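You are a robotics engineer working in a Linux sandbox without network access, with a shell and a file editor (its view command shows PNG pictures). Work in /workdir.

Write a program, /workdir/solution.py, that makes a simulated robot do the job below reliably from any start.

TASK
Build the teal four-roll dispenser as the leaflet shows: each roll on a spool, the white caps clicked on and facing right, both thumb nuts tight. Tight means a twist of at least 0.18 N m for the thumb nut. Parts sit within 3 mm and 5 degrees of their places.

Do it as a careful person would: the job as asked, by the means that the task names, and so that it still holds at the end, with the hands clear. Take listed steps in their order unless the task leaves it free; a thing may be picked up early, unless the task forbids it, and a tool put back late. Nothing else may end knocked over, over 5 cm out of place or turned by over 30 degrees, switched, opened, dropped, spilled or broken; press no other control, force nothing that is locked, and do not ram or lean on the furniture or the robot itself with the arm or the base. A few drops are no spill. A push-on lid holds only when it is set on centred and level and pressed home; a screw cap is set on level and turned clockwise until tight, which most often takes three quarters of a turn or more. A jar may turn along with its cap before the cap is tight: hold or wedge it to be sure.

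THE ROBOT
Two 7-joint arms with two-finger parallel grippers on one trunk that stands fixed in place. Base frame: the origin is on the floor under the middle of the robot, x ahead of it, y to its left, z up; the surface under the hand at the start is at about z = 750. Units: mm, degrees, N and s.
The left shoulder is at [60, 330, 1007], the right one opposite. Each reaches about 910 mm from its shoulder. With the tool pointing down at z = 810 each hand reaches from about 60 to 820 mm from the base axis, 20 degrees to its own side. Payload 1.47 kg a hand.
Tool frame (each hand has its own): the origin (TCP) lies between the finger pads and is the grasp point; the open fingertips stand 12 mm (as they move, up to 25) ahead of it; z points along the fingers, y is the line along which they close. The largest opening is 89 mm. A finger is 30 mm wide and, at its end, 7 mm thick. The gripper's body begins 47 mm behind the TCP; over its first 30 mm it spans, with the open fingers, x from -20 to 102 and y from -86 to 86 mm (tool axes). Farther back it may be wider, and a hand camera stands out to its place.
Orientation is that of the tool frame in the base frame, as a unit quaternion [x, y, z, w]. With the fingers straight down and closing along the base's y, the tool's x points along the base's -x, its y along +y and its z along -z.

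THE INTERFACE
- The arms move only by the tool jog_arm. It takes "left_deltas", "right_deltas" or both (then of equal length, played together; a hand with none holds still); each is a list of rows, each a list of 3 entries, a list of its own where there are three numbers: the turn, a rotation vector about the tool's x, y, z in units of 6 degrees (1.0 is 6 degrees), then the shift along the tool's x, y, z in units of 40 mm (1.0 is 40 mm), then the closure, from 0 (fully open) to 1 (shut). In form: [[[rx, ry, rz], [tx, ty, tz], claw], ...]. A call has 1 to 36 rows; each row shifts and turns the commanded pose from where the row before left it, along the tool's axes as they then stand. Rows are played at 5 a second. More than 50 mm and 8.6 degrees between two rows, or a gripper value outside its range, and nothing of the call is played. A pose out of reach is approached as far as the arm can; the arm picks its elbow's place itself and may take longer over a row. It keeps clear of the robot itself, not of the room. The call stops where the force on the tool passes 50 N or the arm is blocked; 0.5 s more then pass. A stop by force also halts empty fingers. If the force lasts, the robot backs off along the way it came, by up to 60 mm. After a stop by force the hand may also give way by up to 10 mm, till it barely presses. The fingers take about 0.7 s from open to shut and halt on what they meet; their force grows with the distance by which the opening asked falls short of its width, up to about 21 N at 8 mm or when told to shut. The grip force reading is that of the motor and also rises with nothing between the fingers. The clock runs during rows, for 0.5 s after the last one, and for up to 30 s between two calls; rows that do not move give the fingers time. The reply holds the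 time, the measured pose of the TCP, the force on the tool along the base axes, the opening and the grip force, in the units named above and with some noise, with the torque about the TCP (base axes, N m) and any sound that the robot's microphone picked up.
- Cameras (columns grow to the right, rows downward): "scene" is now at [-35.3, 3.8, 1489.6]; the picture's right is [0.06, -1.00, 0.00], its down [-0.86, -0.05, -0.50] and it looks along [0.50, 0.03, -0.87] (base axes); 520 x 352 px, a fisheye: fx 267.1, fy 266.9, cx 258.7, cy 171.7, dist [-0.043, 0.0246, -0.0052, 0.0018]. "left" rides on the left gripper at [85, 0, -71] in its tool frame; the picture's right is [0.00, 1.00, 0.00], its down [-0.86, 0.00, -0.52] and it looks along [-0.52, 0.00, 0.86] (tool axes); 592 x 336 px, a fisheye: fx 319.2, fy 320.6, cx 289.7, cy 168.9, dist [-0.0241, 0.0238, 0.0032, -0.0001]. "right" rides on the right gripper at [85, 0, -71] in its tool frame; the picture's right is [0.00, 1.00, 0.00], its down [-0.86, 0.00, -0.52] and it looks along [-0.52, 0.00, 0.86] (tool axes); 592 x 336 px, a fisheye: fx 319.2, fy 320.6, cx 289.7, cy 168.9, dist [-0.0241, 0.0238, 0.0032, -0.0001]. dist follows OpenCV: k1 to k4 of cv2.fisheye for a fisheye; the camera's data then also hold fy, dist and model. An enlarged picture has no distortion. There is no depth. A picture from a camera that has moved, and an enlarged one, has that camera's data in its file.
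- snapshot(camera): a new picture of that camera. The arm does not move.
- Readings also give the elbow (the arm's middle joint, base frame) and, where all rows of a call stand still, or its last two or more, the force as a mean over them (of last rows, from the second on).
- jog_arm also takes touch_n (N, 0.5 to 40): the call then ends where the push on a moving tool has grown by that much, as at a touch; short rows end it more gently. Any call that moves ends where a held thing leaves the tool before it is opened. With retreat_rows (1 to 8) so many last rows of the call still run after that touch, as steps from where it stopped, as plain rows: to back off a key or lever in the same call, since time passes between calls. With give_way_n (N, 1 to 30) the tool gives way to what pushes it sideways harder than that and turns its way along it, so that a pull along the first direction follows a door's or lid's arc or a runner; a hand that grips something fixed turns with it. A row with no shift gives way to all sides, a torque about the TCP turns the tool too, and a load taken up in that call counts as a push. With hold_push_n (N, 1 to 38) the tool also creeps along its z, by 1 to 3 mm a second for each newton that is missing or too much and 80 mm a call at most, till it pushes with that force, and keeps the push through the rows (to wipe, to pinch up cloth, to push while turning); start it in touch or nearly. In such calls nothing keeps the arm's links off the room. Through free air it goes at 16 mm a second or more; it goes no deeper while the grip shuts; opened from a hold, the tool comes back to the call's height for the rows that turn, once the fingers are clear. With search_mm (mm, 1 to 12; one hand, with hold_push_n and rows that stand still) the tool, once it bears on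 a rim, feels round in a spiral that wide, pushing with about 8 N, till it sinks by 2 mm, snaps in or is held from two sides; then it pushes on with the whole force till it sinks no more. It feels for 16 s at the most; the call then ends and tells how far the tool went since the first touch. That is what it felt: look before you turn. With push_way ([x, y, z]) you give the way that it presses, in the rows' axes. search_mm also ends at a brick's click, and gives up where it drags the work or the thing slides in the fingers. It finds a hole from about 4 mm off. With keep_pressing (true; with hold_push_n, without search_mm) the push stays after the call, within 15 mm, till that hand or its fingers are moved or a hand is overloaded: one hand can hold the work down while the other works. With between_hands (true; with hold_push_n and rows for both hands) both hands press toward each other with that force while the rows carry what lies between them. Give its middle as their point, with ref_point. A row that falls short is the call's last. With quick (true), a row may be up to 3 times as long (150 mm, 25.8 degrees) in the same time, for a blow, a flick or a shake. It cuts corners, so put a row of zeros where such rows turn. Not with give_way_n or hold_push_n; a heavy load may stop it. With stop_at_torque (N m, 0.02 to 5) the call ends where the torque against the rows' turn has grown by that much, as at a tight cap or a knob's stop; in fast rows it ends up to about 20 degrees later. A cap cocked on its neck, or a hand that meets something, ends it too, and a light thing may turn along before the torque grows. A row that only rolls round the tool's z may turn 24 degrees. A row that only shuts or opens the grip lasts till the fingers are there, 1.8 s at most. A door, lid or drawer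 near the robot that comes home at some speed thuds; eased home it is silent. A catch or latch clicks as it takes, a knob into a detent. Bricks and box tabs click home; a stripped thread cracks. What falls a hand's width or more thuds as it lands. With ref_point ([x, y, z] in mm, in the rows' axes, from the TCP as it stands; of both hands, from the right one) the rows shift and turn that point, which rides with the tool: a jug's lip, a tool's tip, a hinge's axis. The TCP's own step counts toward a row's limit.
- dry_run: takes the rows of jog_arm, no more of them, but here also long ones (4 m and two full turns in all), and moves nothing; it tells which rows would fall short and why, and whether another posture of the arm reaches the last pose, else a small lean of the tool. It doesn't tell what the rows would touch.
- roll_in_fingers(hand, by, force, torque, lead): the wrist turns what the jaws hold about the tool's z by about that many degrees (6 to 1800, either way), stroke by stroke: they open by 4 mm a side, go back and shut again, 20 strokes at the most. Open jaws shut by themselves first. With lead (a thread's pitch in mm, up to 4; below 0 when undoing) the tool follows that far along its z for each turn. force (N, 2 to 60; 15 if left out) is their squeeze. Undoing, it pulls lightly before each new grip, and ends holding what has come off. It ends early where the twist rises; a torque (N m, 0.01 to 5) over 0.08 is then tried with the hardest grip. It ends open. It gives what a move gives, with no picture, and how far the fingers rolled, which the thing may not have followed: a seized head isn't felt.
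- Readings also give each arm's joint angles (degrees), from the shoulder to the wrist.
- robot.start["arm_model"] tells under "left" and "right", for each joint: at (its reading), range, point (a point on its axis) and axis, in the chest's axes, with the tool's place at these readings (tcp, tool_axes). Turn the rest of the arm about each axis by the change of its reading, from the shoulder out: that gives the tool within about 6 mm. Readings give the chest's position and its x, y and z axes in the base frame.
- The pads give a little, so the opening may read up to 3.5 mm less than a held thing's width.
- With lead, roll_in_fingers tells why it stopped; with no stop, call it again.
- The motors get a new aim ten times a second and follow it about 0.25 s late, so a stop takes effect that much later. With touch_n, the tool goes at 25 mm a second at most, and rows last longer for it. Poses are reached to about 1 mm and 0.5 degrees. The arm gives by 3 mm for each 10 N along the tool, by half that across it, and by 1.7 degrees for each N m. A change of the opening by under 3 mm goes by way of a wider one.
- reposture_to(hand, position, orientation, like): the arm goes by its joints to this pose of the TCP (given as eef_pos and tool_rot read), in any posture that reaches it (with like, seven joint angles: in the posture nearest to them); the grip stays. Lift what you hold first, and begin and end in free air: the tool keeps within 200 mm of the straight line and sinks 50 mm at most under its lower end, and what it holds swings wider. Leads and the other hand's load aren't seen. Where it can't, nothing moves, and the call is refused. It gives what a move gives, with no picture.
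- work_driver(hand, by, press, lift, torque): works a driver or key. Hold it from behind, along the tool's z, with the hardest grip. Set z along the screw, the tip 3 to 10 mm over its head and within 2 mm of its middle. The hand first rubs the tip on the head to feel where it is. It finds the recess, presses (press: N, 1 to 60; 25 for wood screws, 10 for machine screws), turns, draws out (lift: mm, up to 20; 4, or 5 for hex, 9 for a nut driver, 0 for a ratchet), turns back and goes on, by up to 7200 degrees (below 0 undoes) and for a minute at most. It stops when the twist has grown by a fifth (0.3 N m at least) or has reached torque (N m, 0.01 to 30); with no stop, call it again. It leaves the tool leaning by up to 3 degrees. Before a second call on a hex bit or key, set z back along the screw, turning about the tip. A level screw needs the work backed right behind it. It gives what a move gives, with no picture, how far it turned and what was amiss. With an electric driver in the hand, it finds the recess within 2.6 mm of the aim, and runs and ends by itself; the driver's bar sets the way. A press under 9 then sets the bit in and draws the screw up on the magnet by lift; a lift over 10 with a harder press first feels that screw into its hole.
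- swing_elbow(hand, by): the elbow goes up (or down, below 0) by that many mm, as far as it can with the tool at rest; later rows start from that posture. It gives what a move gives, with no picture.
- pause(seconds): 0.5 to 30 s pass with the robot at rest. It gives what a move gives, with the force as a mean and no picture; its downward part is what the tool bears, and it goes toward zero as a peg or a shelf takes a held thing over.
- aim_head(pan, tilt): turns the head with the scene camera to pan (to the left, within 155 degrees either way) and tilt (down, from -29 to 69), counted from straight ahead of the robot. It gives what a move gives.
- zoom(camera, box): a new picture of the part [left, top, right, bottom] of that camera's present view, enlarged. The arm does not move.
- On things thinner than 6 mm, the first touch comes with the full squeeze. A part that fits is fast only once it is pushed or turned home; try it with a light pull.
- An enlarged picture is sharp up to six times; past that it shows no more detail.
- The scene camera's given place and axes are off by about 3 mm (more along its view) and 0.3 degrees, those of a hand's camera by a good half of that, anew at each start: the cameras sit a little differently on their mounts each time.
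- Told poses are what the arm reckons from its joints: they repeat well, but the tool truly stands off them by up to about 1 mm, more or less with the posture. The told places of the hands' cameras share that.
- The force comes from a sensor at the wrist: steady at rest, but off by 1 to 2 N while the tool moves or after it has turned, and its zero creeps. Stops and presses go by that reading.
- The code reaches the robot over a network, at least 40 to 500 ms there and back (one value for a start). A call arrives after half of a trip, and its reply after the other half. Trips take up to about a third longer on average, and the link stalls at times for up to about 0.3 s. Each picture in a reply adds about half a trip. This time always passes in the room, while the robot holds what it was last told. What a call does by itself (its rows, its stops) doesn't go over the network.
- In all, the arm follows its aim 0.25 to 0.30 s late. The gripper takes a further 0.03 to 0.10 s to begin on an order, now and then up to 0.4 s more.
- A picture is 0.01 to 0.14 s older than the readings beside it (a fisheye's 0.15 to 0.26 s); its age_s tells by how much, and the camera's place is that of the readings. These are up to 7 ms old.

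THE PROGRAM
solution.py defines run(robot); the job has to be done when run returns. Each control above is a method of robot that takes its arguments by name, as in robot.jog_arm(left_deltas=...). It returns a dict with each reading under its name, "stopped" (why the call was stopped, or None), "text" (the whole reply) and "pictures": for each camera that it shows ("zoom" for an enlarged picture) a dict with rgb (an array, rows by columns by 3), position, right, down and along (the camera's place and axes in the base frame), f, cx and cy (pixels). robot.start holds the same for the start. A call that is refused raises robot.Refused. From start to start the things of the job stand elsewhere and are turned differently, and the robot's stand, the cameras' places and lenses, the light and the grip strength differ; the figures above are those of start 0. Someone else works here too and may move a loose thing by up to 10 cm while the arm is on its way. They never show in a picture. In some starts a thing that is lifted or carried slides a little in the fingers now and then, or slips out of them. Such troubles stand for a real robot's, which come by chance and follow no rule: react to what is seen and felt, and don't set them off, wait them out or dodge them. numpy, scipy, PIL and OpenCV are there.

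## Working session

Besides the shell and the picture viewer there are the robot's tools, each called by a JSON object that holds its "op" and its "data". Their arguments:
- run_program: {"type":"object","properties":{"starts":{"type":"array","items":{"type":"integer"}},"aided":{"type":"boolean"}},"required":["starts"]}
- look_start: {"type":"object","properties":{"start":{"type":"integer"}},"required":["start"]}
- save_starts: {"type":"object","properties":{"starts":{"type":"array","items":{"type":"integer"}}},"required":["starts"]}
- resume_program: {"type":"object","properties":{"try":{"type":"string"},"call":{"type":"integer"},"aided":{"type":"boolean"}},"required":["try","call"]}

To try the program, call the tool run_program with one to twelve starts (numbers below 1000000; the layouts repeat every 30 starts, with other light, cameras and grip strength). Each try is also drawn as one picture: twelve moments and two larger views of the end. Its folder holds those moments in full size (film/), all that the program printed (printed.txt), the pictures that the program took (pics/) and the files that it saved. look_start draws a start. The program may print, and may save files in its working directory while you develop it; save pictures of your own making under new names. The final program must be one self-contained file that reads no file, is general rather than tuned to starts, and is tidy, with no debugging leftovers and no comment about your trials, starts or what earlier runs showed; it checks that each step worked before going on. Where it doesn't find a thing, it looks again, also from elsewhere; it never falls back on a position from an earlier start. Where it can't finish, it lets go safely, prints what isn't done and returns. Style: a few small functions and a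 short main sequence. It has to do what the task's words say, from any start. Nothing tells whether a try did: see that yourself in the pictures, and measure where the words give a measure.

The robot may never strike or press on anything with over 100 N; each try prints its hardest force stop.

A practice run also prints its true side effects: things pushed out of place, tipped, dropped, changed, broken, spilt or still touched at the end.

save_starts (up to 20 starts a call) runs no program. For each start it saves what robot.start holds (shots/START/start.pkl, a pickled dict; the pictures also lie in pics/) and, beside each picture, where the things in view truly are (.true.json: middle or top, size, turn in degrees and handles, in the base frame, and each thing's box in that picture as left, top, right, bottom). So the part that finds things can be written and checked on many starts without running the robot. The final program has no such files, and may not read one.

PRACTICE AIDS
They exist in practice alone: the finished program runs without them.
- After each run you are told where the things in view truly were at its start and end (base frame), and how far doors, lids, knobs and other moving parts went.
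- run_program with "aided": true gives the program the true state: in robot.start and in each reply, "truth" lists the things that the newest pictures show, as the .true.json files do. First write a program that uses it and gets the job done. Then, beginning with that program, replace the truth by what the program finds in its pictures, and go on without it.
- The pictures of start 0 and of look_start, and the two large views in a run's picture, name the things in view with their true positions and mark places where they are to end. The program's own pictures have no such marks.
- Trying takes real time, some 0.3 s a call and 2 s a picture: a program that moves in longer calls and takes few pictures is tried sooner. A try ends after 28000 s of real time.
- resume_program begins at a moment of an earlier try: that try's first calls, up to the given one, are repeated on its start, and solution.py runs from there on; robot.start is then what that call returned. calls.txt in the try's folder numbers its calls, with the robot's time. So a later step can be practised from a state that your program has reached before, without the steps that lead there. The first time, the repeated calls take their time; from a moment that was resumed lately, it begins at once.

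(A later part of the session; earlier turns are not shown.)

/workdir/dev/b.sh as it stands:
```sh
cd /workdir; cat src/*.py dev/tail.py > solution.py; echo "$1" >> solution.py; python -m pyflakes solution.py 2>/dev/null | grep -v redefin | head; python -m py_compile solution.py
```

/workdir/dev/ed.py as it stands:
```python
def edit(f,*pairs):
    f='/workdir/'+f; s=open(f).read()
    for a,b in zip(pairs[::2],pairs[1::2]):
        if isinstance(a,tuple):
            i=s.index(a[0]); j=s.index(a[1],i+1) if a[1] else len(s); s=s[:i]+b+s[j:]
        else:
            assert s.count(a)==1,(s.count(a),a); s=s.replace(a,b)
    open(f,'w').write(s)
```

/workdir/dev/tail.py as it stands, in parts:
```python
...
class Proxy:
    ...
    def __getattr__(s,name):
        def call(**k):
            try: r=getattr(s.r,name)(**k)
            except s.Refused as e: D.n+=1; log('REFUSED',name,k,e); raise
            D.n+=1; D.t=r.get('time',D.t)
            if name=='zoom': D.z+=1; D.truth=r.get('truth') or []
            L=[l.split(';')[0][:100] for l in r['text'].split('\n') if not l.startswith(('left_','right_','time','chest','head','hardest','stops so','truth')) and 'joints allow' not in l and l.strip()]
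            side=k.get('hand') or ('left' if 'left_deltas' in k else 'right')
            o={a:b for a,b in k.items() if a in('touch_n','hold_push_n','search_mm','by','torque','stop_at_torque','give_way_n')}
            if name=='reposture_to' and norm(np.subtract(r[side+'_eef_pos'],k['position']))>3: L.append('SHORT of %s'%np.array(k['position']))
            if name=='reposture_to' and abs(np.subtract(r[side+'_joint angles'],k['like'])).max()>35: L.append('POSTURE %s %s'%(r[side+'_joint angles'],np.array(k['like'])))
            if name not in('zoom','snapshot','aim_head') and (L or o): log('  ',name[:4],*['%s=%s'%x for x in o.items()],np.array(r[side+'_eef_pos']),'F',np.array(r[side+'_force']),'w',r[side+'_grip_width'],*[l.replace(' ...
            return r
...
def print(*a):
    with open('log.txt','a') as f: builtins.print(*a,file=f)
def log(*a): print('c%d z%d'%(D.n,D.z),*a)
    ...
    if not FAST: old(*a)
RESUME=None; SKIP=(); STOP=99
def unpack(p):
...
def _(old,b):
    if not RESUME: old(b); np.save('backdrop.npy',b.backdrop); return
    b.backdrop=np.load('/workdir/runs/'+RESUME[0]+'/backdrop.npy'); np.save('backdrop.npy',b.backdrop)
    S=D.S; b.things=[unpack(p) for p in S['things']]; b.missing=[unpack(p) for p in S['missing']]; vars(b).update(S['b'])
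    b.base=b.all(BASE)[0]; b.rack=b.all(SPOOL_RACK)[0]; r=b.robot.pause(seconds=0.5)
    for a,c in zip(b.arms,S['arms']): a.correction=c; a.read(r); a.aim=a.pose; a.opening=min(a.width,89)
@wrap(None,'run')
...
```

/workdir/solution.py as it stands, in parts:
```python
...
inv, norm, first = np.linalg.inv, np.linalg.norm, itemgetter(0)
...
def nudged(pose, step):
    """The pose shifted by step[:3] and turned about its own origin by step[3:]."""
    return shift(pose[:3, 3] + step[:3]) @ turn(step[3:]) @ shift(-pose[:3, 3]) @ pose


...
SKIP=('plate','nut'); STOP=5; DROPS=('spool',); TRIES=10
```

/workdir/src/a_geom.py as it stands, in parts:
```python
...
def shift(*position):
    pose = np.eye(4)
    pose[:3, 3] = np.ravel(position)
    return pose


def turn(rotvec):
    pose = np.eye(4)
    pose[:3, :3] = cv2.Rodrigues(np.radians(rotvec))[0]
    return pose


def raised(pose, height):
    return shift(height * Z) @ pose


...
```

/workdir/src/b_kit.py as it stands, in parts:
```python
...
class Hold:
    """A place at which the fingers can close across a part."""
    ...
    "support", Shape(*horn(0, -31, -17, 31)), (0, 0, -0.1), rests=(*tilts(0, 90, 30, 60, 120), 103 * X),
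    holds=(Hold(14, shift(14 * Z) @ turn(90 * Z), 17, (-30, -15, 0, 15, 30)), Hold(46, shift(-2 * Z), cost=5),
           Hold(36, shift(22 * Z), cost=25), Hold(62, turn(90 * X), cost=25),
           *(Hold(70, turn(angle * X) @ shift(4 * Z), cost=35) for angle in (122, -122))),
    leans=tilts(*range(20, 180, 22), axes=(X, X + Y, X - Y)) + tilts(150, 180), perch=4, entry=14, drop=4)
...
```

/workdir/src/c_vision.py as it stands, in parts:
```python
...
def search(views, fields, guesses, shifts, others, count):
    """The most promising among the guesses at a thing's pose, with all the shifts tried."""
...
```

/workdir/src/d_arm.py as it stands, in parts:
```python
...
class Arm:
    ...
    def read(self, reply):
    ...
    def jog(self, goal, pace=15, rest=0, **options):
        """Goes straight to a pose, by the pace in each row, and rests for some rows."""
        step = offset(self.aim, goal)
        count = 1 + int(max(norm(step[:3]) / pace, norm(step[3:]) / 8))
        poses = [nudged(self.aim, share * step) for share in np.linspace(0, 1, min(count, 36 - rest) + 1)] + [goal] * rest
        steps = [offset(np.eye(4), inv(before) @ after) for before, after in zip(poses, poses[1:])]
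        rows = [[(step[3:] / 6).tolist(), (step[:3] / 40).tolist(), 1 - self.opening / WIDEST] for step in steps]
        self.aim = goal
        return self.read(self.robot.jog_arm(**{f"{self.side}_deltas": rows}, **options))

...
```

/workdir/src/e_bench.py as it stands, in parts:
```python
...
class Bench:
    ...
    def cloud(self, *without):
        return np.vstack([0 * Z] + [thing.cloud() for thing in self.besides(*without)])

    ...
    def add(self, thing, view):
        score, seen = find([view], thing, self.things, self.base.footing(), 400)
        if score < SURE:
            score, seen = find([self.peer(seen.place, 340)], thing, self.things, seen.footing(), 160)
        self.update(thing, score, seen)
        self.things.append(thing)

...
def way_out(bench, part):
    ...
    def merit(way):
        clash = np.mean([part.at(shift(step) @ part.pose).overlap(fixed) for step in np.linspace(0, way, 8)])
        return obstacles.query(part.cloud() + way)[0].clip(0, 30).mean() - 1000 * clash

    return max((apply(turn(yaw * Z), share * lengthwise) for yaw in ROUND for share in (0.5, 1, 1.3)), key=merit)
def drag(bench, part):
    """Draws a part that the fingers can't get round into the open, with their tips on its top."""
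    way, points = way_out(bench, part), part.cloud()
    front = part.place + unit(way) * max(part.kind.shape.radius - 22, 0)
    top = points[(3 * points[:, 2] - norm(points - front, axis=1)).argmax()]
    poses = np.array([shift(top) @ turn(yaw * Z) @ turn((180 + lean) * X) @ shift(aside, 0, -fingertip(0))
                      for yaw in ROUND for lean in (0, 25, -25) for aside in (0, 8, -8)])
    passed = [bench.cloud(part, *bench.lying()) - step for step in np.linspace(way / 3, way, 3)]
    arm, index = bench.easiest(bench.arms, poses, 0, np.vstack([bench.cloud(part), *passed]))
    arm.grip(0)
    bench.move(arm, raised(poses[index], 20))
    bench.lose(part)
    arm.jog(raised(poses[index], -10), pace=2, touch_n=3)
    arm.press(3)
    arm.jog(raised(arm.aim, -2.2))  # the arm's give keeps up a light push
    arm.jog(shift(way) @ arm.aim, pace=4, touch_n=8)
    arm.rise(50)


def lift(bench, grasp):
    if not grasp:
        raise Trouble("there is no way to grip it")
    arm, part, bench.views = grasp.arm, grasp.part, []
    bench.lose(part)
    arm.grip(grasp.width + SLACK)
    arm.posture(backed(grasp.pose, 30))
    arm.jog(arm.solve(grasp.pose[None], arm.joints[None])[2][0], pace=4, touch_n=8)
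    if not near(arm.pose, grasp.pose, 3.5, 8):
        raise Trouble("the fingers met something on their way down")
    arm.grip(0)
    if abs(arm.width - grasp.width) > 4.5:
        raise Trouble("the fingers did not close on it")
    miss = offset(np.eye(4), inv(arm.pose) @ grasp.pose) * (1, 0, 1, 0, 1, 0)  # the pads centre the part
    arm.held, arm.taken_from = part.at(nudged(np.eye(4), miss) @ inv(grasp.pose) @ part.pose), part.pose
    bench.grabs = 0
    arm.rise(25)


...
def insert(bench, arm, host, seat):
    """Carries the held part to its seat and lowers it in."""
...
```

View /workdir/pics/m.png

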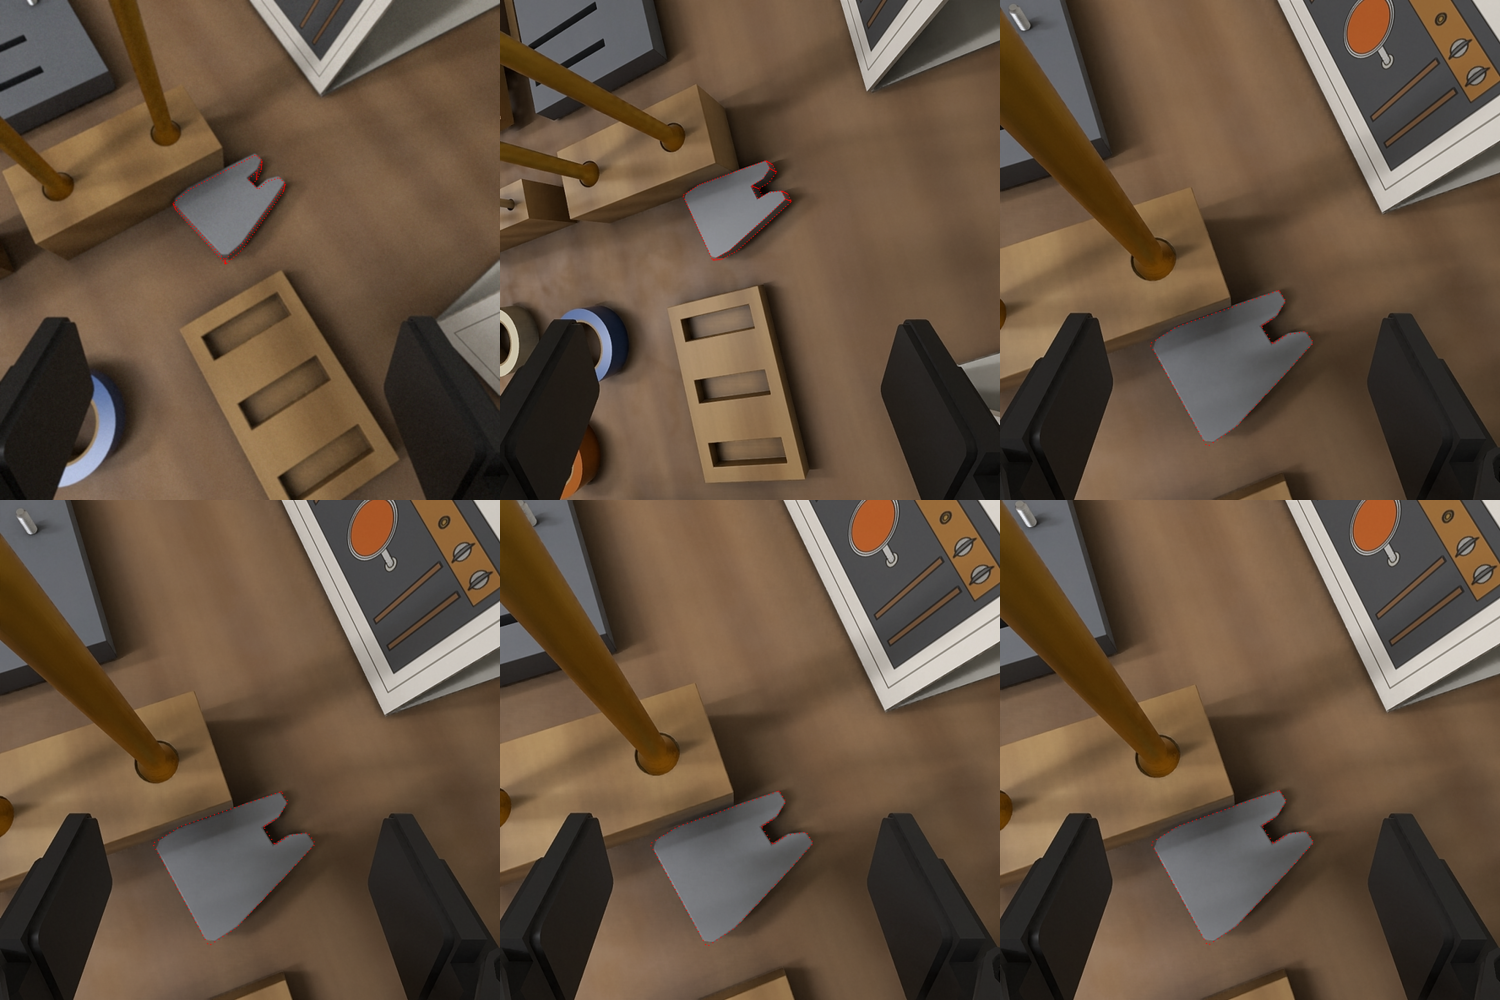

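```bash
cd /workdir && python - <<'E'
import sys; sys.path.insert(0,'dev')
from ed import edit
edit('src/e_bench.py',"""        return obstacles.query(part.cloud() + way)[0].clip(0, 30).mean() - 1000 * clash
""","""        astray = ((part.cloud() + way)[:, 0] - bench.far_side).clip(0).mean()
        return obstacles.query(part.cloud() + way)[0].clip(0, 30).mean() - 1000 * clash - astray / 2
""","""    arm.jog(raised(arm.aim, -2.2))  # the arm's give keeps up a light push
    arm.jog(shift(way) @ arm.aim, pace=4, touch_n=8)
""","""    arm.jog(raised(arm.aim, -1.5))  # the arm's give keeps up a light push
    arm.jog(shift(way) @ arm.aim, pace=4, touch_n=12)
""")
edit('dev/tail.py',"RESUME=None; SKIP","GRABS=0; RESUME=None; SKIP","r=b.robot.pause(seconds=0.5)\n","r=b.robot.pause(seconds=0.5); b.grabs=GRABS\n",
"if name not in('zoom','snapshot','aim_head') and (L or o):","if name not in('zoom','snapshot','aim_head') and (L or o or name=='jog_arm' and r[side+'_grip_width']<1):")
E
sh dev/b.sh "RESUME=('056_start1014',92); STOP=4; GRABS=2; TRIES=6"; grep -n "DRAG" -A4 runs/05[0-4]*/log.txt | cut -c1-170 | head -70
```

```text
runs/050_start1003/log.txt:19:c48 z10 DRAG tear plate [540.3  99.6 758.6] [-77.9   0.2   0. ]
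runs/050_start1003/log.txt-20-c53 z10    jog_ touch_n=3 [470.3  99.6 789.5] F [-0.1 -0.2  0. ] w 0.0
runs/050_start1003/log.txt-21-c54 z10    jog_ hold_push_n=6 [394.   99.  778.6] F [0.4 0.5 7. ] w 0.0
runs/050_start1003/log.txt-22-tear plate: there was no room to grip it
runs/050_start1003/log.txt-23-c71 z13 SEEK tear plate 0.77 [482 102 751] t3 ERR [ 1.5  0.5 -1.4] t180
--
runs/051_start1010/log.txt:19:c45 z10 DRAG tear plate [534.2  18.3 754.7] [-77.9  -2.4   0. ]
runs/051_start1010/log.txt-20-c50 z10    jog_ touch_n=3 [461.7  26.3 778.5] F [-0.1  0.   0.2] w 0.0 row 12: touch
runs/051_start1010/log.txt-21-c51 z10    jog_ hold_push_n=6 [387.2  22.9 778.3] F [2.6 0.2 5.7] w 0.0
runs/051_start1010/log.txt-22-tear plate: there was no room to grip it
runs/051_start1010/log.txt-23-c68 z13 SEEK tear plate 0.83 [462  16 753] t8 ERR [ 1.9 -0.3  0.9] t180
--
runs/052_start1003/log.txt:19:c48 z10 DRAG tear plate [540.7  99.5 758.7] [-77.9   0.3   0. ]
runs/052_start1003/log.txt-20-c53 z10    jog_ touch_n=3 [471.2 100.4 781.6] F [-0.2  0.   0.4] w 0.0
runs/052_start1003/log.txt-21-c54 z10    jog_ hold_push_n=6 [394.9 100.  778.6] F [ 1.5 -0.1  4.9] w 0.0
runs/052_start1003/log.txt-22-tear plate: the tear plate had to be drawn into the open first
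runs/052_start1003/log.txt-23-c71 z13 SEEK tear plate 0.78 [474 102 751] t2 
--
runs/053_start1001/log.txt:30:c98 z19 DRAG tear plate [527.5 -33.7 752. ] [101.3  -0.6   0. ]
runs/053_start1001/log.txt-31-c104 z19    jog_ touch_n=3 [608.7 -22.  777.7] F [ 0.5 -0.4  0.5] w 0.0 row 12: touch
runs/053_start1001/log.txt-32-c105 z19 REFUSED jog_arm {'left_deltas': [[[2.982872122941833e-16, -4.912802867770944e-19, 6.188691394898046e-20], [0.084420056363615, 0.000
runs/053_start1001/log.txt-33-tear plate: the rows must be a list of 1 to 36 entries
runs/053_start1001/log.txt-34-c124 z22 SEEK tear plate 0.78 [528 -32 751] t0 
--
runs/053_start1001/log.txt:49:c159 z30 DRAG tear plate [529.1 -30.2 752. ] [101.3   1.    0. ]
runs/053_start1001/log.txt-50-c166 z30    jog_ touch_n=3 [611.  -21.3 777.8] F [-0.2  0.3  0.3] w 0.0 row 12: touch
runs/053_start1001/log.txt-51-c167 z30 REFUSED jog_arm {'left_deltas': [[[2.650462234552931e-16, 8.402558067963329e-19, 8.77400530693391e-19], [0.08441786123516123, -0.00
runs/053_start1001/log.txt-52-tear plate: the rows must be a list of 1 to 36 entries
runs/053_start1001/log.txt-53-c187 z33 SEEK tear plate 0.79 [529 -31 752] t7 
--
runs/053_start1001/log.txt:68:c225 z41 DRAG tear plate [529.2 -29.2 752. ] [-101.3   -2.1    0. ]
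runs/053_start1001/log.txt-69-tear plate: the hand has no room
runs/053_start1001/log.txt-70-c230 z42   plan inf
runs/053_start1001/log.txt-71-c240 z44   see tear plate 0.81 [529.5 -31.4 752. ] t0.0 moved [ 0.2 -2.2  0. ] ERR [ 1.5 -1.4  0. ] t0
runs/053_start1001/log.txt-72-c240 z44   plan inf
--
runs/053_start1007/log.txt:41:c143 z28 DRAG tear plate [533.5  -9.2 803.5] [-24.6 -98.3   0. ]
runs/053_start1007/log.txt-42-c154 z28    jog_ touch_n=3 [517.1 -35.  829. ] F [-0.4  0.1  0.8] w 0.0 row 11: touch
runs/053_start1007/log.txt-43-c155 z28 REFUSED jog_arm {'left_deltas': [[[-2.1062657548975784e-16, -4.141453520557489e-16, 2.835129002866174e-16], [-0.07225672184926282, 
runs/053_start1007/log.txt-44-tear plate: the rows must be a list of 1 to 36 entries
runs/053_start1007/log.txt-45-c174 z31 SEEK tear plate 0.48 [534   9 763] t74 ERR [-0.7 -7.3  0.7] t73
--
runs/053_start1007/log.txt:62:c222 z41 DRAG tear plate [534.2  10.1 762.8] [36.7 13.   0. ]
runs/053_start1007/log.txt-63-c228 z41    jog_ touch_n=3 [599.2  31.3 797.9] F [-0.1  0.   0.5] w 0.0 row 13: touch
runs/053_start1007/log.txt-64-c229 z41    jog_ hold_push_n=6 [636.1  42.3 777.6] F [-2.3 -1.5  5.3] w 0.0
runs/053_start1007/log.txt-65-tear plate: the tear plate had to be drawn into the open first
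runs/053_start1007/log.txt-66-c247 z44 SEEK tear plate 0.81 [552  20 751] t7 
--
runs/053_start1007/log.txt:81:c291 z52 DRAG tear plate [551.4  20.7 752. ] [-39.   -0.3   0. ]
runs/053_start1007/log.txt-82-c298 z52    jog_ touch_n=3 [473.2  33.8 777.9] F [ 0.5 -0.1  0.1] w 0.0 row 12: touch
runs/053_start1007/log.txt-83-c299 z52    jog_ hold_push_n=6 [437.4  34.5 777.7] F [2.6 0.3 5.7] w 0.0
runs/053_start1007/log.txt-84-tear plate: the tear plate had to be drawn into the open first
runs/053_start1007/log.txt-85-c318 z55 SEEK tear plate 0.81 [516  20 750] t4 
--
runs/054_start1012/log.txt:103:c369 z62 DRAG tear plate [534.9  20.5 757.1] [101.3  -0.7   0. ]
runs/054_start1012/log.txt-104-c377 z62    jog_ touch_n=3 [615.3  40.1 789.4] F [-0.2  0.1  0.2] w 0.0 row 12: touch
runs/054_start1012/log.txt-105-c378 z62    jog_ hold_push_n=6 [630.3  39.9 778.1] F [ 0.4 -0.9  2.1] w 0.0 left hand out of reach, approached as far as the arm can: row 5
runs/054_start1012/log.txt-106-c379 z62    jog_ [629.2  40.7 778. ] F [-0.1  0.4  1.3] w 0.0 left hand out of reach, approached as far as the arm can: row 1 (row 1: the a
runs/054_start1012/log.txt-107-tear plate: the tear plate had to be drawn into the open first
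--
runs/054_start1012/log.txt:124:c439 z73 DRAG tear plate [540.2  19.5 752. ] [101.3   1.3   0. ]
runs/054_start1012/log.txt-125-c448 z73    jog_ touch_n=3 [618.2  29.9 777.9] F [-0.1 -0.1  0.4] w 0.0 row 12: touch
runs/054_start1012/log.txt-126-c449 z73    jog_ hold_push_n=6 [647.4  29.9 778.2] F [-2.4  0.   6. ] w 0.0 left hand out of reach, approached as far as the arm can: row 9
runs/054_start1012/log.txt-127-c450 z73    jog_ [647.9  30.9 778.7] F [-0.1 -0.1 -0.3] w 0.0 left hand out of reach, approached as far as the arm can: row 1 (row 1: the a
runs/054_start1012/log.txt-128-tear plate: the tear plate had to be drawn into the open first
--
runs/054_start1014/log.txt:76:c220 z35 DRAG tear plate [530.4 -53.4 770.9] [-100.3   14.6    0. ]
runs/054_start1014/log.txt-77-c225 z35    jog_ touch_n=3 [460.  -53.2 798.2] F [0.3 0.3 0.2] w 0.0 row 12: touch
runs/054_start1014/log.txt-78-c226 z35    jog_ hold_push_n=6 [362.1 -39.2 774.5] F [3.6 0.5 5.9] w 0.0
runs/054_start1014/log.txt-79-tear plate: the tear plate had to be drawn into the open first
```

{"op": "resume_program", "data": {"try": "056_start1014", "call": 226, "aided": true}}

```text
start 1014: the program ran to its end; ended at 832 s after 183 calls; force stops 0; side effects: none; picture: runs/057_start1014/film.png
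truly, at the start (base frame, mm): reel support middle [762.0, -122.0, 785.0], turned 180.0 degrees; reel support middle [720.0, -122.0, 785.0], turned 180.0 degrees; reel support middle [678.0, -122.0, 785.0], turned 180.0 degrees; tape spool middle [640.0, 133.0, 771.0], turned 180.0 degrees; orange tape roll middle [685.0, 40.0, 759.0], turned 180.0 degrees; tape spool middle [559.0, 176.0, 765.0], turned 0.0 degrees; green tape roll middle [340.0, 143.0, 759.0], turned -178.0 degrees; tape spool middle [500.0, 133.0, 771.0], turned 180.0 degrees; cream tape roll middle [786.0, 83.0, 759.0], turned 94.0 degrees; tape spool middle [430.0, 133.0, 771.0], turned 180.0 degrees; blue tape roll middle [766.0, -10.0, 759.0], turned 90.0 degrees; tear plate middle [531.0, 58.0, 764.0], turned 178.0 degrees; spool cap middle [323.0, 43.0, 765.0], turned 180.0 degrees; spool cap middle [323.0, -27.0, 765.0], turned 180.0 degrees; spool cap middle [323.0, -97.0, 765.0], turned 180.0 degrees; spool cap middle [323.0, -167.0, 765.0], turned 180.0 degrees
truly, at the end (base frame, mm): reel support middle [893.0, -273.0, 757.0], turned -81.0 degrees; reel support middle [578.0, -109.0, 787.0], turned -180.0 degrees; reel support middle [535.0, -109.0, 787.0], turned 180.0 degrees; tape spool middle [640.0, 133.0, 771.0], turned 180.0 degrees; orange tape roll middle [685.0, 40.0, 759.0], turned 180.0 degrees; tape spool middle [559.0, 176.0, 765.0], turned 0.0 degrees; green tape roll middle [340.0, 143.0, 759.0], turned -178.0 degrees; tape spool middle [500.0, 133.0, 771.0], turned 180.0 degrees; cream tape roll middle [786.0, 83.0, 759.0], turned 94.0 degrees; tape spool middle [430.0, 133.0, 771.0], turned 180.0 degrees; blue tape roll middle [766.0, -10.0, 759.0], turned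 90.0 degrees; tear plate middle [531.0, 58.0, 764.0], turned 178.0 degrees; spool cap middle [323.0, 43.0, 765.0], turned 180.0 degrees; spool cap middle [323.0, -27.0, 765.0], turned 180.0 degrees; spool cap middle [323.0, -97.0, 765.0], turned 180.0 degrees; spool cap middle [323.0, -167.0, 765.0], turned 180.0 degrees
```

```bash
cd /workdir && cut -c1-190 runs/057_start1014/log.txt
```

```text
c0 z-1 STEP finding the kit t=0 cpu=1
c1 z-1 STEP support 3 t=454 cpu=1
c4 z0   weak support -0.08 [ 761.3 -122.7  785. ]
c17 z1    repo [ 646.7 -168.7 1347. ] F [ 0.3  0.  -0.2] w 88.8 SHORT of [ 645.3 -169.2 1350.3]
c24 z2 SEEK support 0.70 [ 833 -157  754] t88 
c24 z2   plan 66.4 right support [ 824.7 -153.7  771.4] z [ 0.7 -0.3 -0.7] cam [ 0.7 -0.2  0.7] w 70 RESCUE
c32 z3   see support 0.77 [ 832.7 -157.1  755.4] t87.5 moved [-0.5 -0.1  1.1] ERR [-1.3 -1.1 -1.6] t90
c32 z3   plan 65.0 right support [ 824.4 -153.5  772.4] z [ 0.7 -0.3 -0.7] cam [ 0.7 -0.2  0.7] w 70 RESCUE
c32 z3 DRAG support [ 832.7 -157.1  755.4] [-33.3 -56.1   0. ]
c33 z3    jog_ [ 825.5 -152.7  826.4] F [ 0.4  0.5 -0.2] w 0.0
c37 z3    jog_ touch_n=3 [ 818.  -160.8  786.5] F [-0.3  0.2  0.5] w 0.0 row 12: touch
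c38 z3    jog_ hold_push_n=3 [ 818.  -160.7  786.4] F [ 0.7 -0.5  2.8] w 0.0
c39 z3    jog_ [ 818.3 -160.5  786.4] F [-1.3 -0.6  5.3] w 0.0
c40 z3    jog_ touch_n=12 [ 786.5 -215.3  786.6] F [-0.7  0.8  5. ] w 0.0
c41 z3    jog_ [ 766.8 -206.8  827.2] F [-0.1  0.4 -0.3] w 0.0
support 3: the support had to be drawn into the open first
c47 z3    repo [ 649.8 -210.4 1337.3] F [-0.3 -0.4  0.1] w 10.1 SHORT of [ 648.2 -211.1 1341.4]
c59 z6 SEEK support 0.77 [ 797 -212  756] t91 
c59 z6   plan 51.0 right support [ 794.6 -201.7  776.7] z [ 0.  0. -1.] cam [ 0.2 -1.  -0. ] w 46 RESCUE
c72 z7   see support 0.77 [ 797.1 -212.2  756.4] t88.2 moved [-0.4  0.  -0. ] ERR [-0.9 -1.2 -0.6] t90
c72 z7   plan 84.1 right support [ 784.7 -207.3  771.6] z [ 0. -0. -1.] cam [-0.9  0.3 -0. ] w 70 RESCUE
c78 z8   see support 0.79 [ 797.6 -211.7  755.5] t90.1 moved [ 0.6  0.5 -0.9] ERR [-0.4 -0.7 -1.5] t90
c78 z8   plan 82.9 right support [ 785.2 -207.4  770.8] z [ 0.  0. -1.] cam [-0.9  0.3 -0. ] w 70 RESCUE
c80 z8    jog_ touch_n=8 [ 784.8 -207.4  771.7] F [ 0.2  0.1 -0.2] w 81.6
c81 z8    jog_ [ 785.  -207.4  774.2] F [-0.2 -1.   3.7] w 0.0
support 3: the fingers did not close on it
c103 z11 SEEK support 0.70 [ 852 -245  756] t89 
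c103 z11   plan 64.6 right support [ 845.4 -239.7  773.7] z [ 0.6 -0.4 -0.7] cam [ 0.6 -0.4  0.7] w 70 RESCUE
c110 z12   see support 0.80 [ 853.2 -244.7  755.6] t89.8 moved [ 1.   0.  -0.8] ERR [-1.8 -0.7 -1.4] t90
c110 z12   plan 63.4 right support [ 846.  -240.   772.9] z [ 0.6 -0.4 -0.7] cam [ 0.6 -0.4  0.7] w 70 RESCUE
c112 z12    jog_ touch_n=8 [ 845.8 -239.5  773.2] F [0.1 0.  0. ] w 81.6
c113 z12    jog_ [ 846.4 -238.2  776.3] F [0.3 1.4 3.6] w 0.0
support 3: the fingers did not close on it
c136 z15 SEEK support 0.75 [ 891 -274  756] t92 
c136 z15   plan inf
c143 z17   see support 0.82 [ 892.  -274.2  754.4] t89.3 moved [ 0.9 -0.5 -2. ] ERR [-1.  -1.2 -2.6] t90
c143 z17   plan inf
c143 z17   plan inf
c143 z17 DRAG support [ 892.  -274.2  754.4] [-65.2  -1.    0. ]
support 3: the hand has no room
c149 z18   plan inf
c161 z20   see support 0.77 [ 891.6 -273.8  754.9] t90.2 moved [-0.4  0.4  0.5] ERR [-1.4 -0.8 -2.1] t90
c161 z20   plan inf
c161 z20   plan inf
support 3: there is no way to grip it
c168 z21   plan inf
c178 z23   see support 0.79 [ 891.9 -274.3  755.6] t90.4 moved [ 0.2 -0.5  0.7] ERR [-1.1 -1.3 -1.4] t90
c178 z23   plan inf
c178 z23   plan inf
support 3: there is no way to grip it
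c178 z23 STEP clearing the hands t=820 cpu=123
Not done: support 3
c183 z23 END t=832 cpu=123 mem=263MB
```

```bash
cd /workdir && cat > dev/holds.py <<'E'
import glob,re,collections
S=collections.defaultdict(list)
for f in sorted(glob.glob('runs/0[3-9]*/log.txt')):
    L=open(f).read().split('\n'); last=None
    for i,l in enumerate(L):
        m=re.search(r'plan \S+ (\w+) (.*?) \[.* z \[(.*?)\].* w (\S+) ?(RESCUE)?',l)
        if m: last=(m[2].split()[-1],m[4],bool(m[5])); pitch=m[3].split()[-1]
        if last and 'touch_n=6' in l: S[last].append(('ok',f[5:-8],pitch)); last=None
        if last and ('did not close' in l or 'met something' in l): S[last].append(('close' if 'close' in l else 'met',f[5:-8],pitch)); last=None
for k,v in sorted(S.items()):
    print(k,collections.Counter(x[0] for x in v))
    if k[1] in('70','36','62'): print('   ',v)
E
python dev/holds.py
```

```text
('cap', '48', False) Counter({'ok': 149})
('cap', '48', True) Counter({'ok': 17})
('cap', '8', False) Counter({'ok': 1})
('nut', '24.5', False) Counter({'ok': 77, 'met': 8, 'close': 2})
('nut', '24.5', True) Counter({'ok': 4})
('plate', '24', False) Counter({'ok': 60})
('plate', '24', True) Counter({'met': 8, 'ok': 5})
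('reel', '27.4', True) Counter({'ok': 1})
('reel', '58', False) Counter({'ok': 142, 'met': 2})
('reel', '58', True) Counter({'ok': 4})
('roll', '19', True) Counter({'ok': 1})
('roll', '58', False) Counter({'ok': 163, 'close': 3, 'met': 1})
('roll', '58', True) Counter({'ok': 3})
('spool', '36.4', False) Counter({'ok': 37, 'close': 6})
('spool', '36.4', True) Counter({'close': 7, 'met': 6})
('support', '14', False) Counter({'ok': 143, 'met': 3})
('support', '14', True) Counter({'ok': 5})
('support', '36', True) Counter({'ok': 3})
    [('ok', '043_start27', '-0.9'), ('ok', '054_start1022', '-0.9'), ('ok', '054_start1022', '-0.9')]
('support', '46', True) Counter({'ok': 23, 'close': 1, 'met': 1})
('support', '62', True) Counter({'ok': 6, 'met': 2})
    [('ok', '043_start16', '-1.'), ('ok', '043_start21', '-1.'), ('ok', '054_start1022', '-1.'), ('ok', '054_start1022', '-0.9'), ('met', '054_start1022', '-0.9'), ('met', '054_start1022', '-0.9'), ('ok', '056_start1014', '-0.9'), ('ok', '056_start1014', '-0.9')]
('support', '70', True) Counter({'close': 4, 'met': 3, 'ok': 2})
    [('ok', '054_start1013', '-1.'), ('ok', '054_start1013', '-0.9'), ('close', '056_start1014', '-0.7'), ('met', '056_start1014', '-0.7'), ('met', '056_start1014', '-0.7'), ('met', '056_start1014', '-0.7'), ('close', '056_start1014', '-0.7'), ('close', '057_start1014', '-1.'), ('close', '057_start1014', '-0.7')]
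```

```bash
cd /workdir && python - <<'E'
import sys; sys.path.insert(0,'dev')
from ed import edit
edit('src/b_kit.py',"turn(angle * X) @ shift(4 * Z), cost=35)","turn(angle * X) @ shift(-4.7 * Z), cost=35)")
E
sh dev/b.sh "RESUME=('056_start1014',92); STOP=4; GRABS=2; TRIES=10"
```

```text
(no output)
```

{"op": "resume_program", "data": {"try": "056_start1014", "call": 226, "aided": true}}

```text
start 1014: the program ran to its end; ended at 1099 s after 329 calls; force stops 0; side effects: none; picture: runs/058_start1014/film.png
truly, at the start (base frame, mm): reel support middle [762.0, -122.0, 785.0], turned 180.0 degrees; reel support middle [720.0, -122.0, 785.0], turned 180.0 degrees; reel support middle [678.0, -122.0, 785.0], turned 180.0 degrees; tape spool middle [640.0, 133.0, 771.0], turned 180.0 degrees; orange tape roll middle [685.0, 40.0, 759.0], turned 180.0 degrees; tape spool middle [559.0, 176.0, 765.0], turned 0.0 degrees; green tape roll middle [340.0, 143.0, 759.0], turned -178.0 degrees; tape spool middle [500.0, 133.0, 771.0], turned 180.0 degrees; cream tape roll middle [786.0, 83.0, 759.0], turned 94.0 degrees; tape spool middle [430.0, 133.0, 771.0], turned 180.0 degrees; blue tape roll middle [766.0, -10.0, 759.0], turned 90.0 degrees; tear plate middle [531.0, 58.0, 764.0], turned 178.0 degrees; spool cap middle [323.0, 43.0, 765.0], turned 180.0 degrees; spool cap middle [323.0, -27.0, 765.0], turned 180.0 degrees; spool cap middle [323.0, -97.0, 765.0], turned 180.0 degrees; spool cap middle [323.0, -167.0, 765.0], turned 180.0 degrees
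truly, at the end (base frame, mm): reel support middle [492.0, -109.0, 787.0], turned -179.0 degrees; reel support middle [578.0, -109.0, 787.0], turned -180.0 degrees; reel support middle [535.0, -109.0, 787.0], turned 180.0 degrees; tape spool middle [640.0, 133.0, 771.0], turned 180.0 degrees; orange tape roll middle [685.0, 40.0, 759.0], turned 180.0 degrees; tape spool middle [559.0, 176.0, 765.0], turned 0.0 degrees; green tape roll middle [340.0, 143.0, 759.0], turned -178.0 degrees; tape spool middle [500.0, 133.0, 771.0], turned 180.0 degrees; cream tape roll middle [786.0, 83.0, 759.0], turned 94.0 degrees; tape spool middle [430.0, 133.0, 771.0], turned 180.0 degrees; blue tape roll middle [766.0, -10.0, 759.0], turned 90.0 degrees; tear plate middle [531.0, 58.0, 764.0], turned 178.0 degrees; spool cap middle [323.0, 43.0, 765.0], turned 180.0 degrees; spool cap middle [323.0, -27.0, 765.0], turned 180.0 degrees; spool cap middle [323.0, -97.0, 765.0], turned 180.0 degrees; spool cap middle [323.0, -167.0, 765.0], turned 180.0 degrees
```

```bash
cd /workdir && cut -c1-190 runs/058_start1014/log.txt
```

```text
c0 z-1 STEP finding the kit t=0 cpu=1
c1 z-1 STEP support 3 t=454 cpu=1
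c3 z-1    repo [ 567.9 -220.9 1436.7] F [-0.1 -0.3 -0.1] w 88.8 SHORT of [ 565.7 -222.4 1439.1]
c4 z0   weak support -0.07 [ 761.3 -122.7  785. ]
c24 z2 SEEK support 0.69 [ 833 -157  755] t89 
c24 z2   plan inf
c50 z4   see support 0.72 [ 833.3 -156.9  754.3] t88.6 moved [ 0.4  0.  -0.4] ERR [-0.7 -0.9 -2.7] t90
c50 z4   plan inf
c50 z4   plan inf
c50 z4 DRAG support [ 833.3 -156.9  754.3] [-37.4 -53.4   0. ]
c51 z4    jog_ [ 752.7 -191.7  889.9] F [ 0.1  0.2 -0.3] w 0.0
c56 z4    jog_ touch_n=3 [ 817.8 -160.   786.5] F [0.2 0.1 0.6] w 0.0 row 11: touch
c57 z4    jog_ hold_push_n=3 [ 818.2 -160.2  786.5] F [-1.2 -0.2  3.3] w 0.0
c58 z4    jog_ [ 818.2 -160.2  786.5] F [-2.1 -0.2  4.2] w 0.0
c59 z4    jog_ touch_n=12 [ 782.2 -212.8  786.4] F [0.4 1.3 3.9] w 0.0
c60 z4    jog_ [ 762.4 -203.8  826.6] F [ 0.3  0.  -0.4] w 0.0
support 3: the support had to be drawn into the open first
c65 z4    repo [ 708.1 -195.3 1224.1] F [-0.6 -0.1  0.4] w 10.1 SHORT of [ 707.2 -196.7 1227.8]
c66 z4    repo [ 650.2 -208.7 1336.8] F [-0.6  0.2  0.1] w 10.1 SHORT of [ 647.9 -210.  1340.5]
c67 z4    repo [ 568.2 -221.4 1435.5] F [-0.3  0.3 -0.1] w 10.1 SHORT of [ 565.7 -222.4 1439.1]
c79 z7 SEEK support 0.75 [ 794 -211  756] t91 
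c79 z7   plan 51.0 right support [ 790.8 -201.2  776.7] z [ 0.  0. -1.] cam [ 0.2 -1.  -0. ] w 46 RESCUE
c92 z8   see support 0.79 [ 792.8 -211.5  756.3] t88.4 moved [-0.8 -0.1  0.1] ERR [-1.2 -0.5 -0.7] t90
c92 z8   plan 97.8 right support [ 798.1 -235.4  779.9] z [ 0.1 -0.3 -1. ] cam [ 0.2 -0.9  0.3] w 36 RESCUE
c96 z9   see support 0.79 [ 792.7 -211.5  756.4] t88.3 moved [-0.   0.   0.1] ERR [-1.3 -0.5 -0.6] t90
c96 z9   plan 48.9 right support [ 790.1 -200.2  776.2] z [ 0. -0. -1.] cam [ 0.2 -1.   0. ] w 46 RESCUE
c102 z10   see support 0.78 [ 792.8 -211.5  756.4] t88.3 moved [ 0. -0.  0.] ERR [-1.2 -0.5 -0.6] t90
c102 z10   plan 99.2 right support [ 798.1 -235.4  780. ] z [ 0.1 -0.3 -1. ] cam [ 0.2 -0.9  0.3] w 36 RESCUE
c106 z11   see support 0.79 [ 792.6 -211.5  756.6] t88.1 moved [-0.2 -0.   0.2] ERR [-1.4 -0.5 -0.4] t90
c106 z11   plan 48.5 right support [ 789.9 -200.2  776.5] z [ 0. -0. -1.] cam [ 0.2 -1.   0. ] w 46 RESCUE
c106 z11   plan inf
support 3: there is no way to grip it
c114 z12   plan 51.2 right support [ 789.9 -200.2  776.5] z [ 0. -0. -1.] cam [ 0.2 -1.   0. ] w 46 RESCUE
c124 z14   see support 0.76 [ 793.4 -211.2  756.2] t89.8 moved [ 0.8  0.3 -0.5] ERR [-0.6 -0.2 -0.8] t90
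c124 z14   plan 52.1 right support [ 790.5 -200.6  776.3] z [ 0.  0. -1.] cam [ 0.2 -1.   0. ] w 46 RESCUE
c136 z15   see support 0.78 [ 792.8 -211.5  756.4] t88.1 moved [-0.6 -0.3  0.2] ERR [-1.2 -0.5 -0.6] t90
c136 z15   plan 50.8 right support [ 790.2 -200.1  776.2] z [ 0. -0. -1.] cam [ 0.2 -1.   0. ] w 46 RESCUE
c138 z15    jog_ touch_n=8 [ 790.1 -200.4  775.9] F [ 0.6  0.1 -0.2] w 57.6
support 3: the fingers did not close on it
c158 z18 SEEK support 0.80 [ 795 -211  757] t89 
c158 z18   plan inf
c166 z20   see support 0.76 [ 794.8 -211.4  756.7] t89.9 moved [ 0.1 -0.1 -0.5] ERR [-0.2 -0.4 -0.3] t90
c166 z20   plan 51.2 right support [ 792.1 -200.7  776.8] z [ 0.  0. -1.] cam [ 0.2 -1.   0. ] w 46 RESCUE
c179 z21   see support 0.76 [ 793.9 -211.7  756.4] t88.0 moved [-0.9 -0.3 -0.3] ERR [-1.1 -0.7 -0.6] t90
c179 z21   plan inf
c179 z21   plan inf
c179 z21 DRAG support [ 793.9 -211.7  756.4] [-13.9 -20.9   0. ]
c180 z21    jog_ [ 791.6 -201.5  831.7] F [ 0.   0.3 -0.3] w 0.0
c183 z21    jog_ touch_n=3 [ 785.7 -214.7  786.4] F [ 0.4 -0.1  0.7] w 0.0 row 13: touch
c184 z21    jog_ hold_push_n=3 [ 786.1 -214.6  786.4] F [-0.6 -0.3  3. ] w 0.0
c185 z21    jog_ [ 786.  -214.6  786.4] F [0.4 0.1 4.6] w 0.0
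c186 z21    jog_ touch_n=12 [ 773.1 -234.5  786.5] F [0.2 1.3 4.2] w 0.0
c187 z21    jog_ [ 761.5 -217.9  827.4] F [-0.4 -0.1  0. ] w 0.0
support 3: the support had to be drawn into the open first
c206 z23    repo [ 649.4  133.9 1029.1] F [-4.7  1.5 -0.2] w 88.8 SHORT of [ 648.4  131.6 1027.4]
c215 z24 SEEK support 0.78 [ 779 -232  756] t90 
c215 z24   plan 70.9 right support [ 778.3 -227.5  777.9] z [ 0.1 -0.5 -0.9] cam [ 0.2 -0.8  0.5] w 46 RESCUE
c221 z25   see support 0.83 [ 778.4 -231.5  755.1] t91.4 moved [-0.8  0.3 -0.9] ERR [-1.6 -0.5 -1.9] t90
c221 z25   plan 69.8 right support [ 777.8 -227.8  777.1] z [ 0.1 -0.5 -0.9] cam [ 0.2 -0.9  0.5] w 46 RESCUE
c223 z25    jog_ touch_n=8 [ 777.3 -228.4  777. ] F [0.  0.  0.1] w 57.6
c225 z25    jog_ touch_n=6 [ 776.5 -228.6  802.4] F [-0.2  0.1 -0.7] w 47.5
c231 z25 REFUSED reposture_to {'hand': 'right', 'position': [381.91569919215726, 60.23679428391653, 907.4], 'like': [54.475850357290106, 10.424065503459383, -15.794704493753496, 118.16259985
support 3: it found no way there; nothing moved
c236 z25    jog_ touch_n=4 [383.6  63.3 781.8] F [ 0.4  0.  -0.8] w 46.8
c253 z28 SEEK support 0.77 [384  63 756] t90 
c253 z28   plan 40.6 right support [386.4  69.3 776. ] z [ 0. -0. -1.] cam [0.5 0.9 0. ] w 46 RESCUE
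c264 z29   see support 0.81 [383.9  63.1 756.9] t89.4 moved [0.3 0.1 1.1] ERR [-0.1 -0.9 -0.1] t90
c264 z29   plan 40.9 right support [383.6  63.4 778.8] z [-0.2 -0.4 -0.9] cam [ 0.4  0.8 -0.5] w 46 RESCUE
c266 z29    jog_ touch_n=8 [382.9  63.3 779.4] F [-0.2  0.2  0.5] w 57.1
c268 z29    jog_ touch_n=6 [382.7  63.  803.9] F [ 0.3  0.1 -0.6] w 48.5
c278 z29    jog_ touch_n=4 [373.2  70.7 783.4] F [ 0.2  0.1 -0.3] w 48.5
support 3: the support had to be set down first
c298 z32 SEEK support 0.76 [383  88 782] t0 
c298 z32   plan 26.3 left support [383.4  88.4 803.7] z [-0. -0. -1.] cam [ 0.9 -0.5 -0. ] w 14 
c304 z33   see support 0.79 [383.7  88.  781. ] t0.0 moved [ 0.4 -0.3 -0.7] ERR [-0.3 -1.   0. ] t0
c304 z33   plan 24.3 left support [379.1  90.5 806.3] z [-0.2  0.1 -1. ] cam [ 0.8 -0.5 -0.3] w 14 
c306 z33    jog_ touch_n=8 [379.2  90.8 806.5] F [ 0.   0.  -0.1] w 25.7
c308 z33    jog_ touch_n=6 [379.4  90.4 831. ] F [-0.1  0.2 -0.3] w 13.9
c316 z35   see support 0.66 [ 491.2 -113.2  808.5] t10.9 moved [ -0.3  -2.5 -12.2] ERR [-0.8 -1.2 -0.5] t10
c316 z35   see base 0.80 [ 534.6 -109.5  749.2] t0.1 moved [-0.3  0.1  0.2] 
c319 z36   see support 0.95 [ 491.3 -110.6  820.9] t0.3 moved [-0.  -0.  -0.1] ERR [-0.7 -1.6 -1.1] t1
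c319 z36   see base 0.82 [ 534.6 -109.7  749.2] t0.1 moved [-0.  -0.2  0. ] 
c319 z36   target [ 491.9 -119.4  823. ]
c321 z36    jog_ touch_n=4 [ 491.6 -119.6  823.2] F [-0.6  0.6  2.4] w 13.9
c325 z37   see base 0.81 [ 535.  -109.8  749.4] t0.1 moved [ 0.4 -0.1  0.2] 
c325 z37   see support 0.91 [ 492.1 -110.3  786.3] t0.1 moved [ 0.5 -0.4  0. ] ERR [ 0.1 -1.3 -0.7] t0
c325 z37 STEP clearing the hands t=1090 cpu=184
The dispenser is built.
c329 z37 END t=1099 cpu=184 mem=259MB
```

```bash
cd /workdir && python - <<'E'
import glob,re,collections
S=collections.defaultdict(list)
for f in sorted(glob.glob('runs/0[3-9]*/log.txt')):
    L=open(f).read().split('\n'); last=None
    for i,l in enumerate(L):
        m=re.search(r'plan \S+ (\w+) (.*?) \[.* z \[(.*?)\].* w (\S+) ?(RESCUE)?',l)
        if m: last=(m[2].split()[-1],m[4],bool(m[5]))
        if last and 'touch_n=6' in l: S[last].append(float(re.search(r' w (\S+)',l)[1])); last=None
import numpy as np
for k,v in sorted(S.items()): print(k,len(v),np.percentile(v,[0,5,50,95,100]).round(1))
E
python dev/show.py 058_start1014 8 15 21 2>&1 | tail -1
```

```text
('cap', '48', False) 149 [47.5 47.6 48.  48.1 48.1]
('cap', '48', True) 17 [47.5 47.5 47.9 48.1 48.1]
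('cap', '8', False) 1 [8.2 8.2 8.2 8.2 8.2]
('nut', '24.5', False) 77 [21.1 23.9 25.2 26.1 26.1]
('nut', '24.5', True) 4 [24.  24.  24.  24.1 24.1]
('plate', '24', False) 60 [23.9 23.9 24.  24.1 24.5]
('plate', '24', True) 5 [24.  24.  24.1 24.1 24.1]
('reel', '27.4', True) 1 [27.4 27.4 27.4 27.4 27.4]
('reel', '58', False) 142 [ 0.  56.8 57.6 58.1 58.1]
('reel', '58', True) 4 [57.1 57.2 58.  58.1 58.1]
('roll', '19', True) 1 [19.2 19.2 19.2 19.2 19.2]
('roll', '58', False) 163 [56.8 57.1 57.7 58.1 60.1]
('roll', '58', True) 3 [58.1 58.1 58.1 58.1 58.1]
('spool', '36.4', False) 37 [33.6 33.7 35.2 36.3 36.5]
('support', '14', False) 144 [13.9 13.9 14.  14.1 14.1]
('support', '14', True) 5 [14.  14.  14.1 14.3 14.3]
('support', '36', True) 3 [38.4 38.4 38.7 38.9 38.9]
('support', '46', True) 25 [ 0.  42.5 49.8 50.2 50.2]
('support', '62', True) 6 [61.9 61.9 61.9 62.  62. ]
('support', '70', True) 2 [71.7 71.8 72.2 72.7 72.8]
```

View /workdir/pics/m.png

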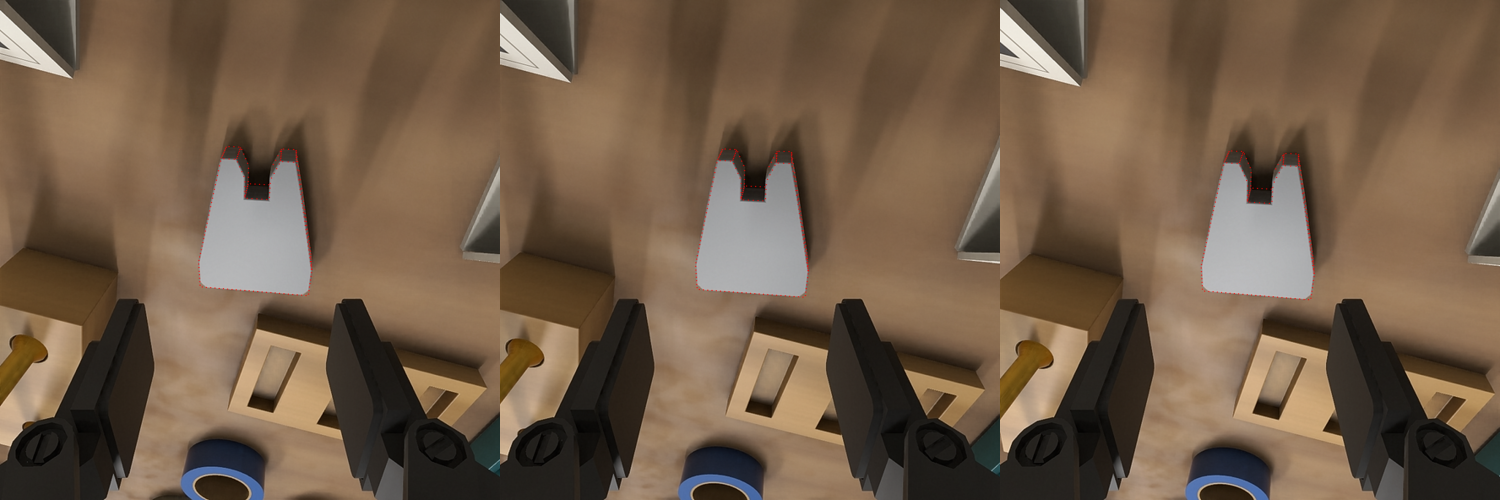

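```bash
cd /workdir && python - <<'E'
import sys,glob,re; sys.path.insert(0,'dev')
from ed import edit
edit('src/b_kit.py',"Hold(46, shift(-2 * Z)","Hold(47, shift(-2 * Z)","Hold(70, turn","Hold(71, turn")
edit('src/e_bench.py',"abs(arm.width - grasp.width) > 4.5","abs(arm.width - grasp.width) > 5")
edit('src/d_arm.py',"""        count = 1 + int(max(norm(step[:3]) / pace, norm(step[3:]) / 8))
        poses = [nudged(self.aim, share * step) for share in np.linspace(0, 1, min(count, 36 - rest) + 1)] + [goal] * rest
""","""        count = min(1 + int(max(norm(step[:3]) / pace, norm(step[3:]) / 8)), 36 - rest)
        poses = [nudged(self.aim, share * step) for share in np.linspace(0, 1, count + 1)] + [goal] * rest
""")
F=sorted(glob.glob('src/*.py'))
for f in F:
    s=open(f).read().strip('\n')+('\n' if f==F[-1] else '\n\n\n'); open(f,'w').write(s)
E
cat > dev/lint.py <<'E'
import ast,re,collections,builtins
s=open('solution.py').read(); L=s.split('\n')
print(len(L),'lines; long:',[i+1 for i,l in enumerate(L) if len(l)>120],'3+blank:',[s[:m.start()].count('\n') for m in re.finditer('\n\n\n\n',s)],'trail:',[i+1 for i,l in enumerate(L) if l!=l.rstrip()])
t=ast.parse(s); words=collections.Counter(re.findall(r'[A-Za-z_]\w*',s))
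names=set()
for n in ast.walk(t):
    if isinstance(n,(ast.FunctionDef,ast.ClassDef)): names.add(n.name)
    if isinstance(n,ast.Name) and isinstance(n.ctx,ast.Store): names.add(n.id)
    if isinstance(n,ast.Attribute) and isinstance(n.ctx,ast.Store): names.add(n.attr)
    if isinstance(n,ast.arg): names.add(n.arg)
    if isinstance(n,ast.alias): names.add(n.asname or n.name)
    if isinstance(n,ast.ExceptHandler): names.add(n.name)
print('unused:',[n for n in names if words[n]<2])
print('undefined:',{n.id for n in ast.walk(t) if isinstance(n,ast.Name)}-names-set(dir(builtins)))
for f in ast.walk(t):
    if isinstance(f,ast.FunctionDef):
        st={n.id for n in ast.walk(f) if isinstance(n,ast.Name) and isinstance(n.ctx,ast.Store)}|{a.arg for a in f.args.args}
        ld={n.id for n in ast.walk(f) if isinstance(n,ast.Name) and isinstance(n.ctx,ast.Load)}
        if st-ld-{'_','self'}: print('unused in',f.name,st-ld-{'_','self'})
print('longest:',sorted([(f.end_lineno-f.lineno+1,f.name) for f in ast.walk(t) if isinstance(f,ast.FunctionDef)])[-6:])
E
cat src/*.py > solution.py; python dev/lint.py; cp solution.py finals/v3.py; python -c "import solution"
```

```text
1489 lines; long: [] 3+blank: [] trail: []
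unused: []
undefined: set()
longest: [(18, 'approach'), (18, 'grasps'), (18, 'take_stock'), (19, '__init__'), (21, 'solve'), (23, 'find')]
```

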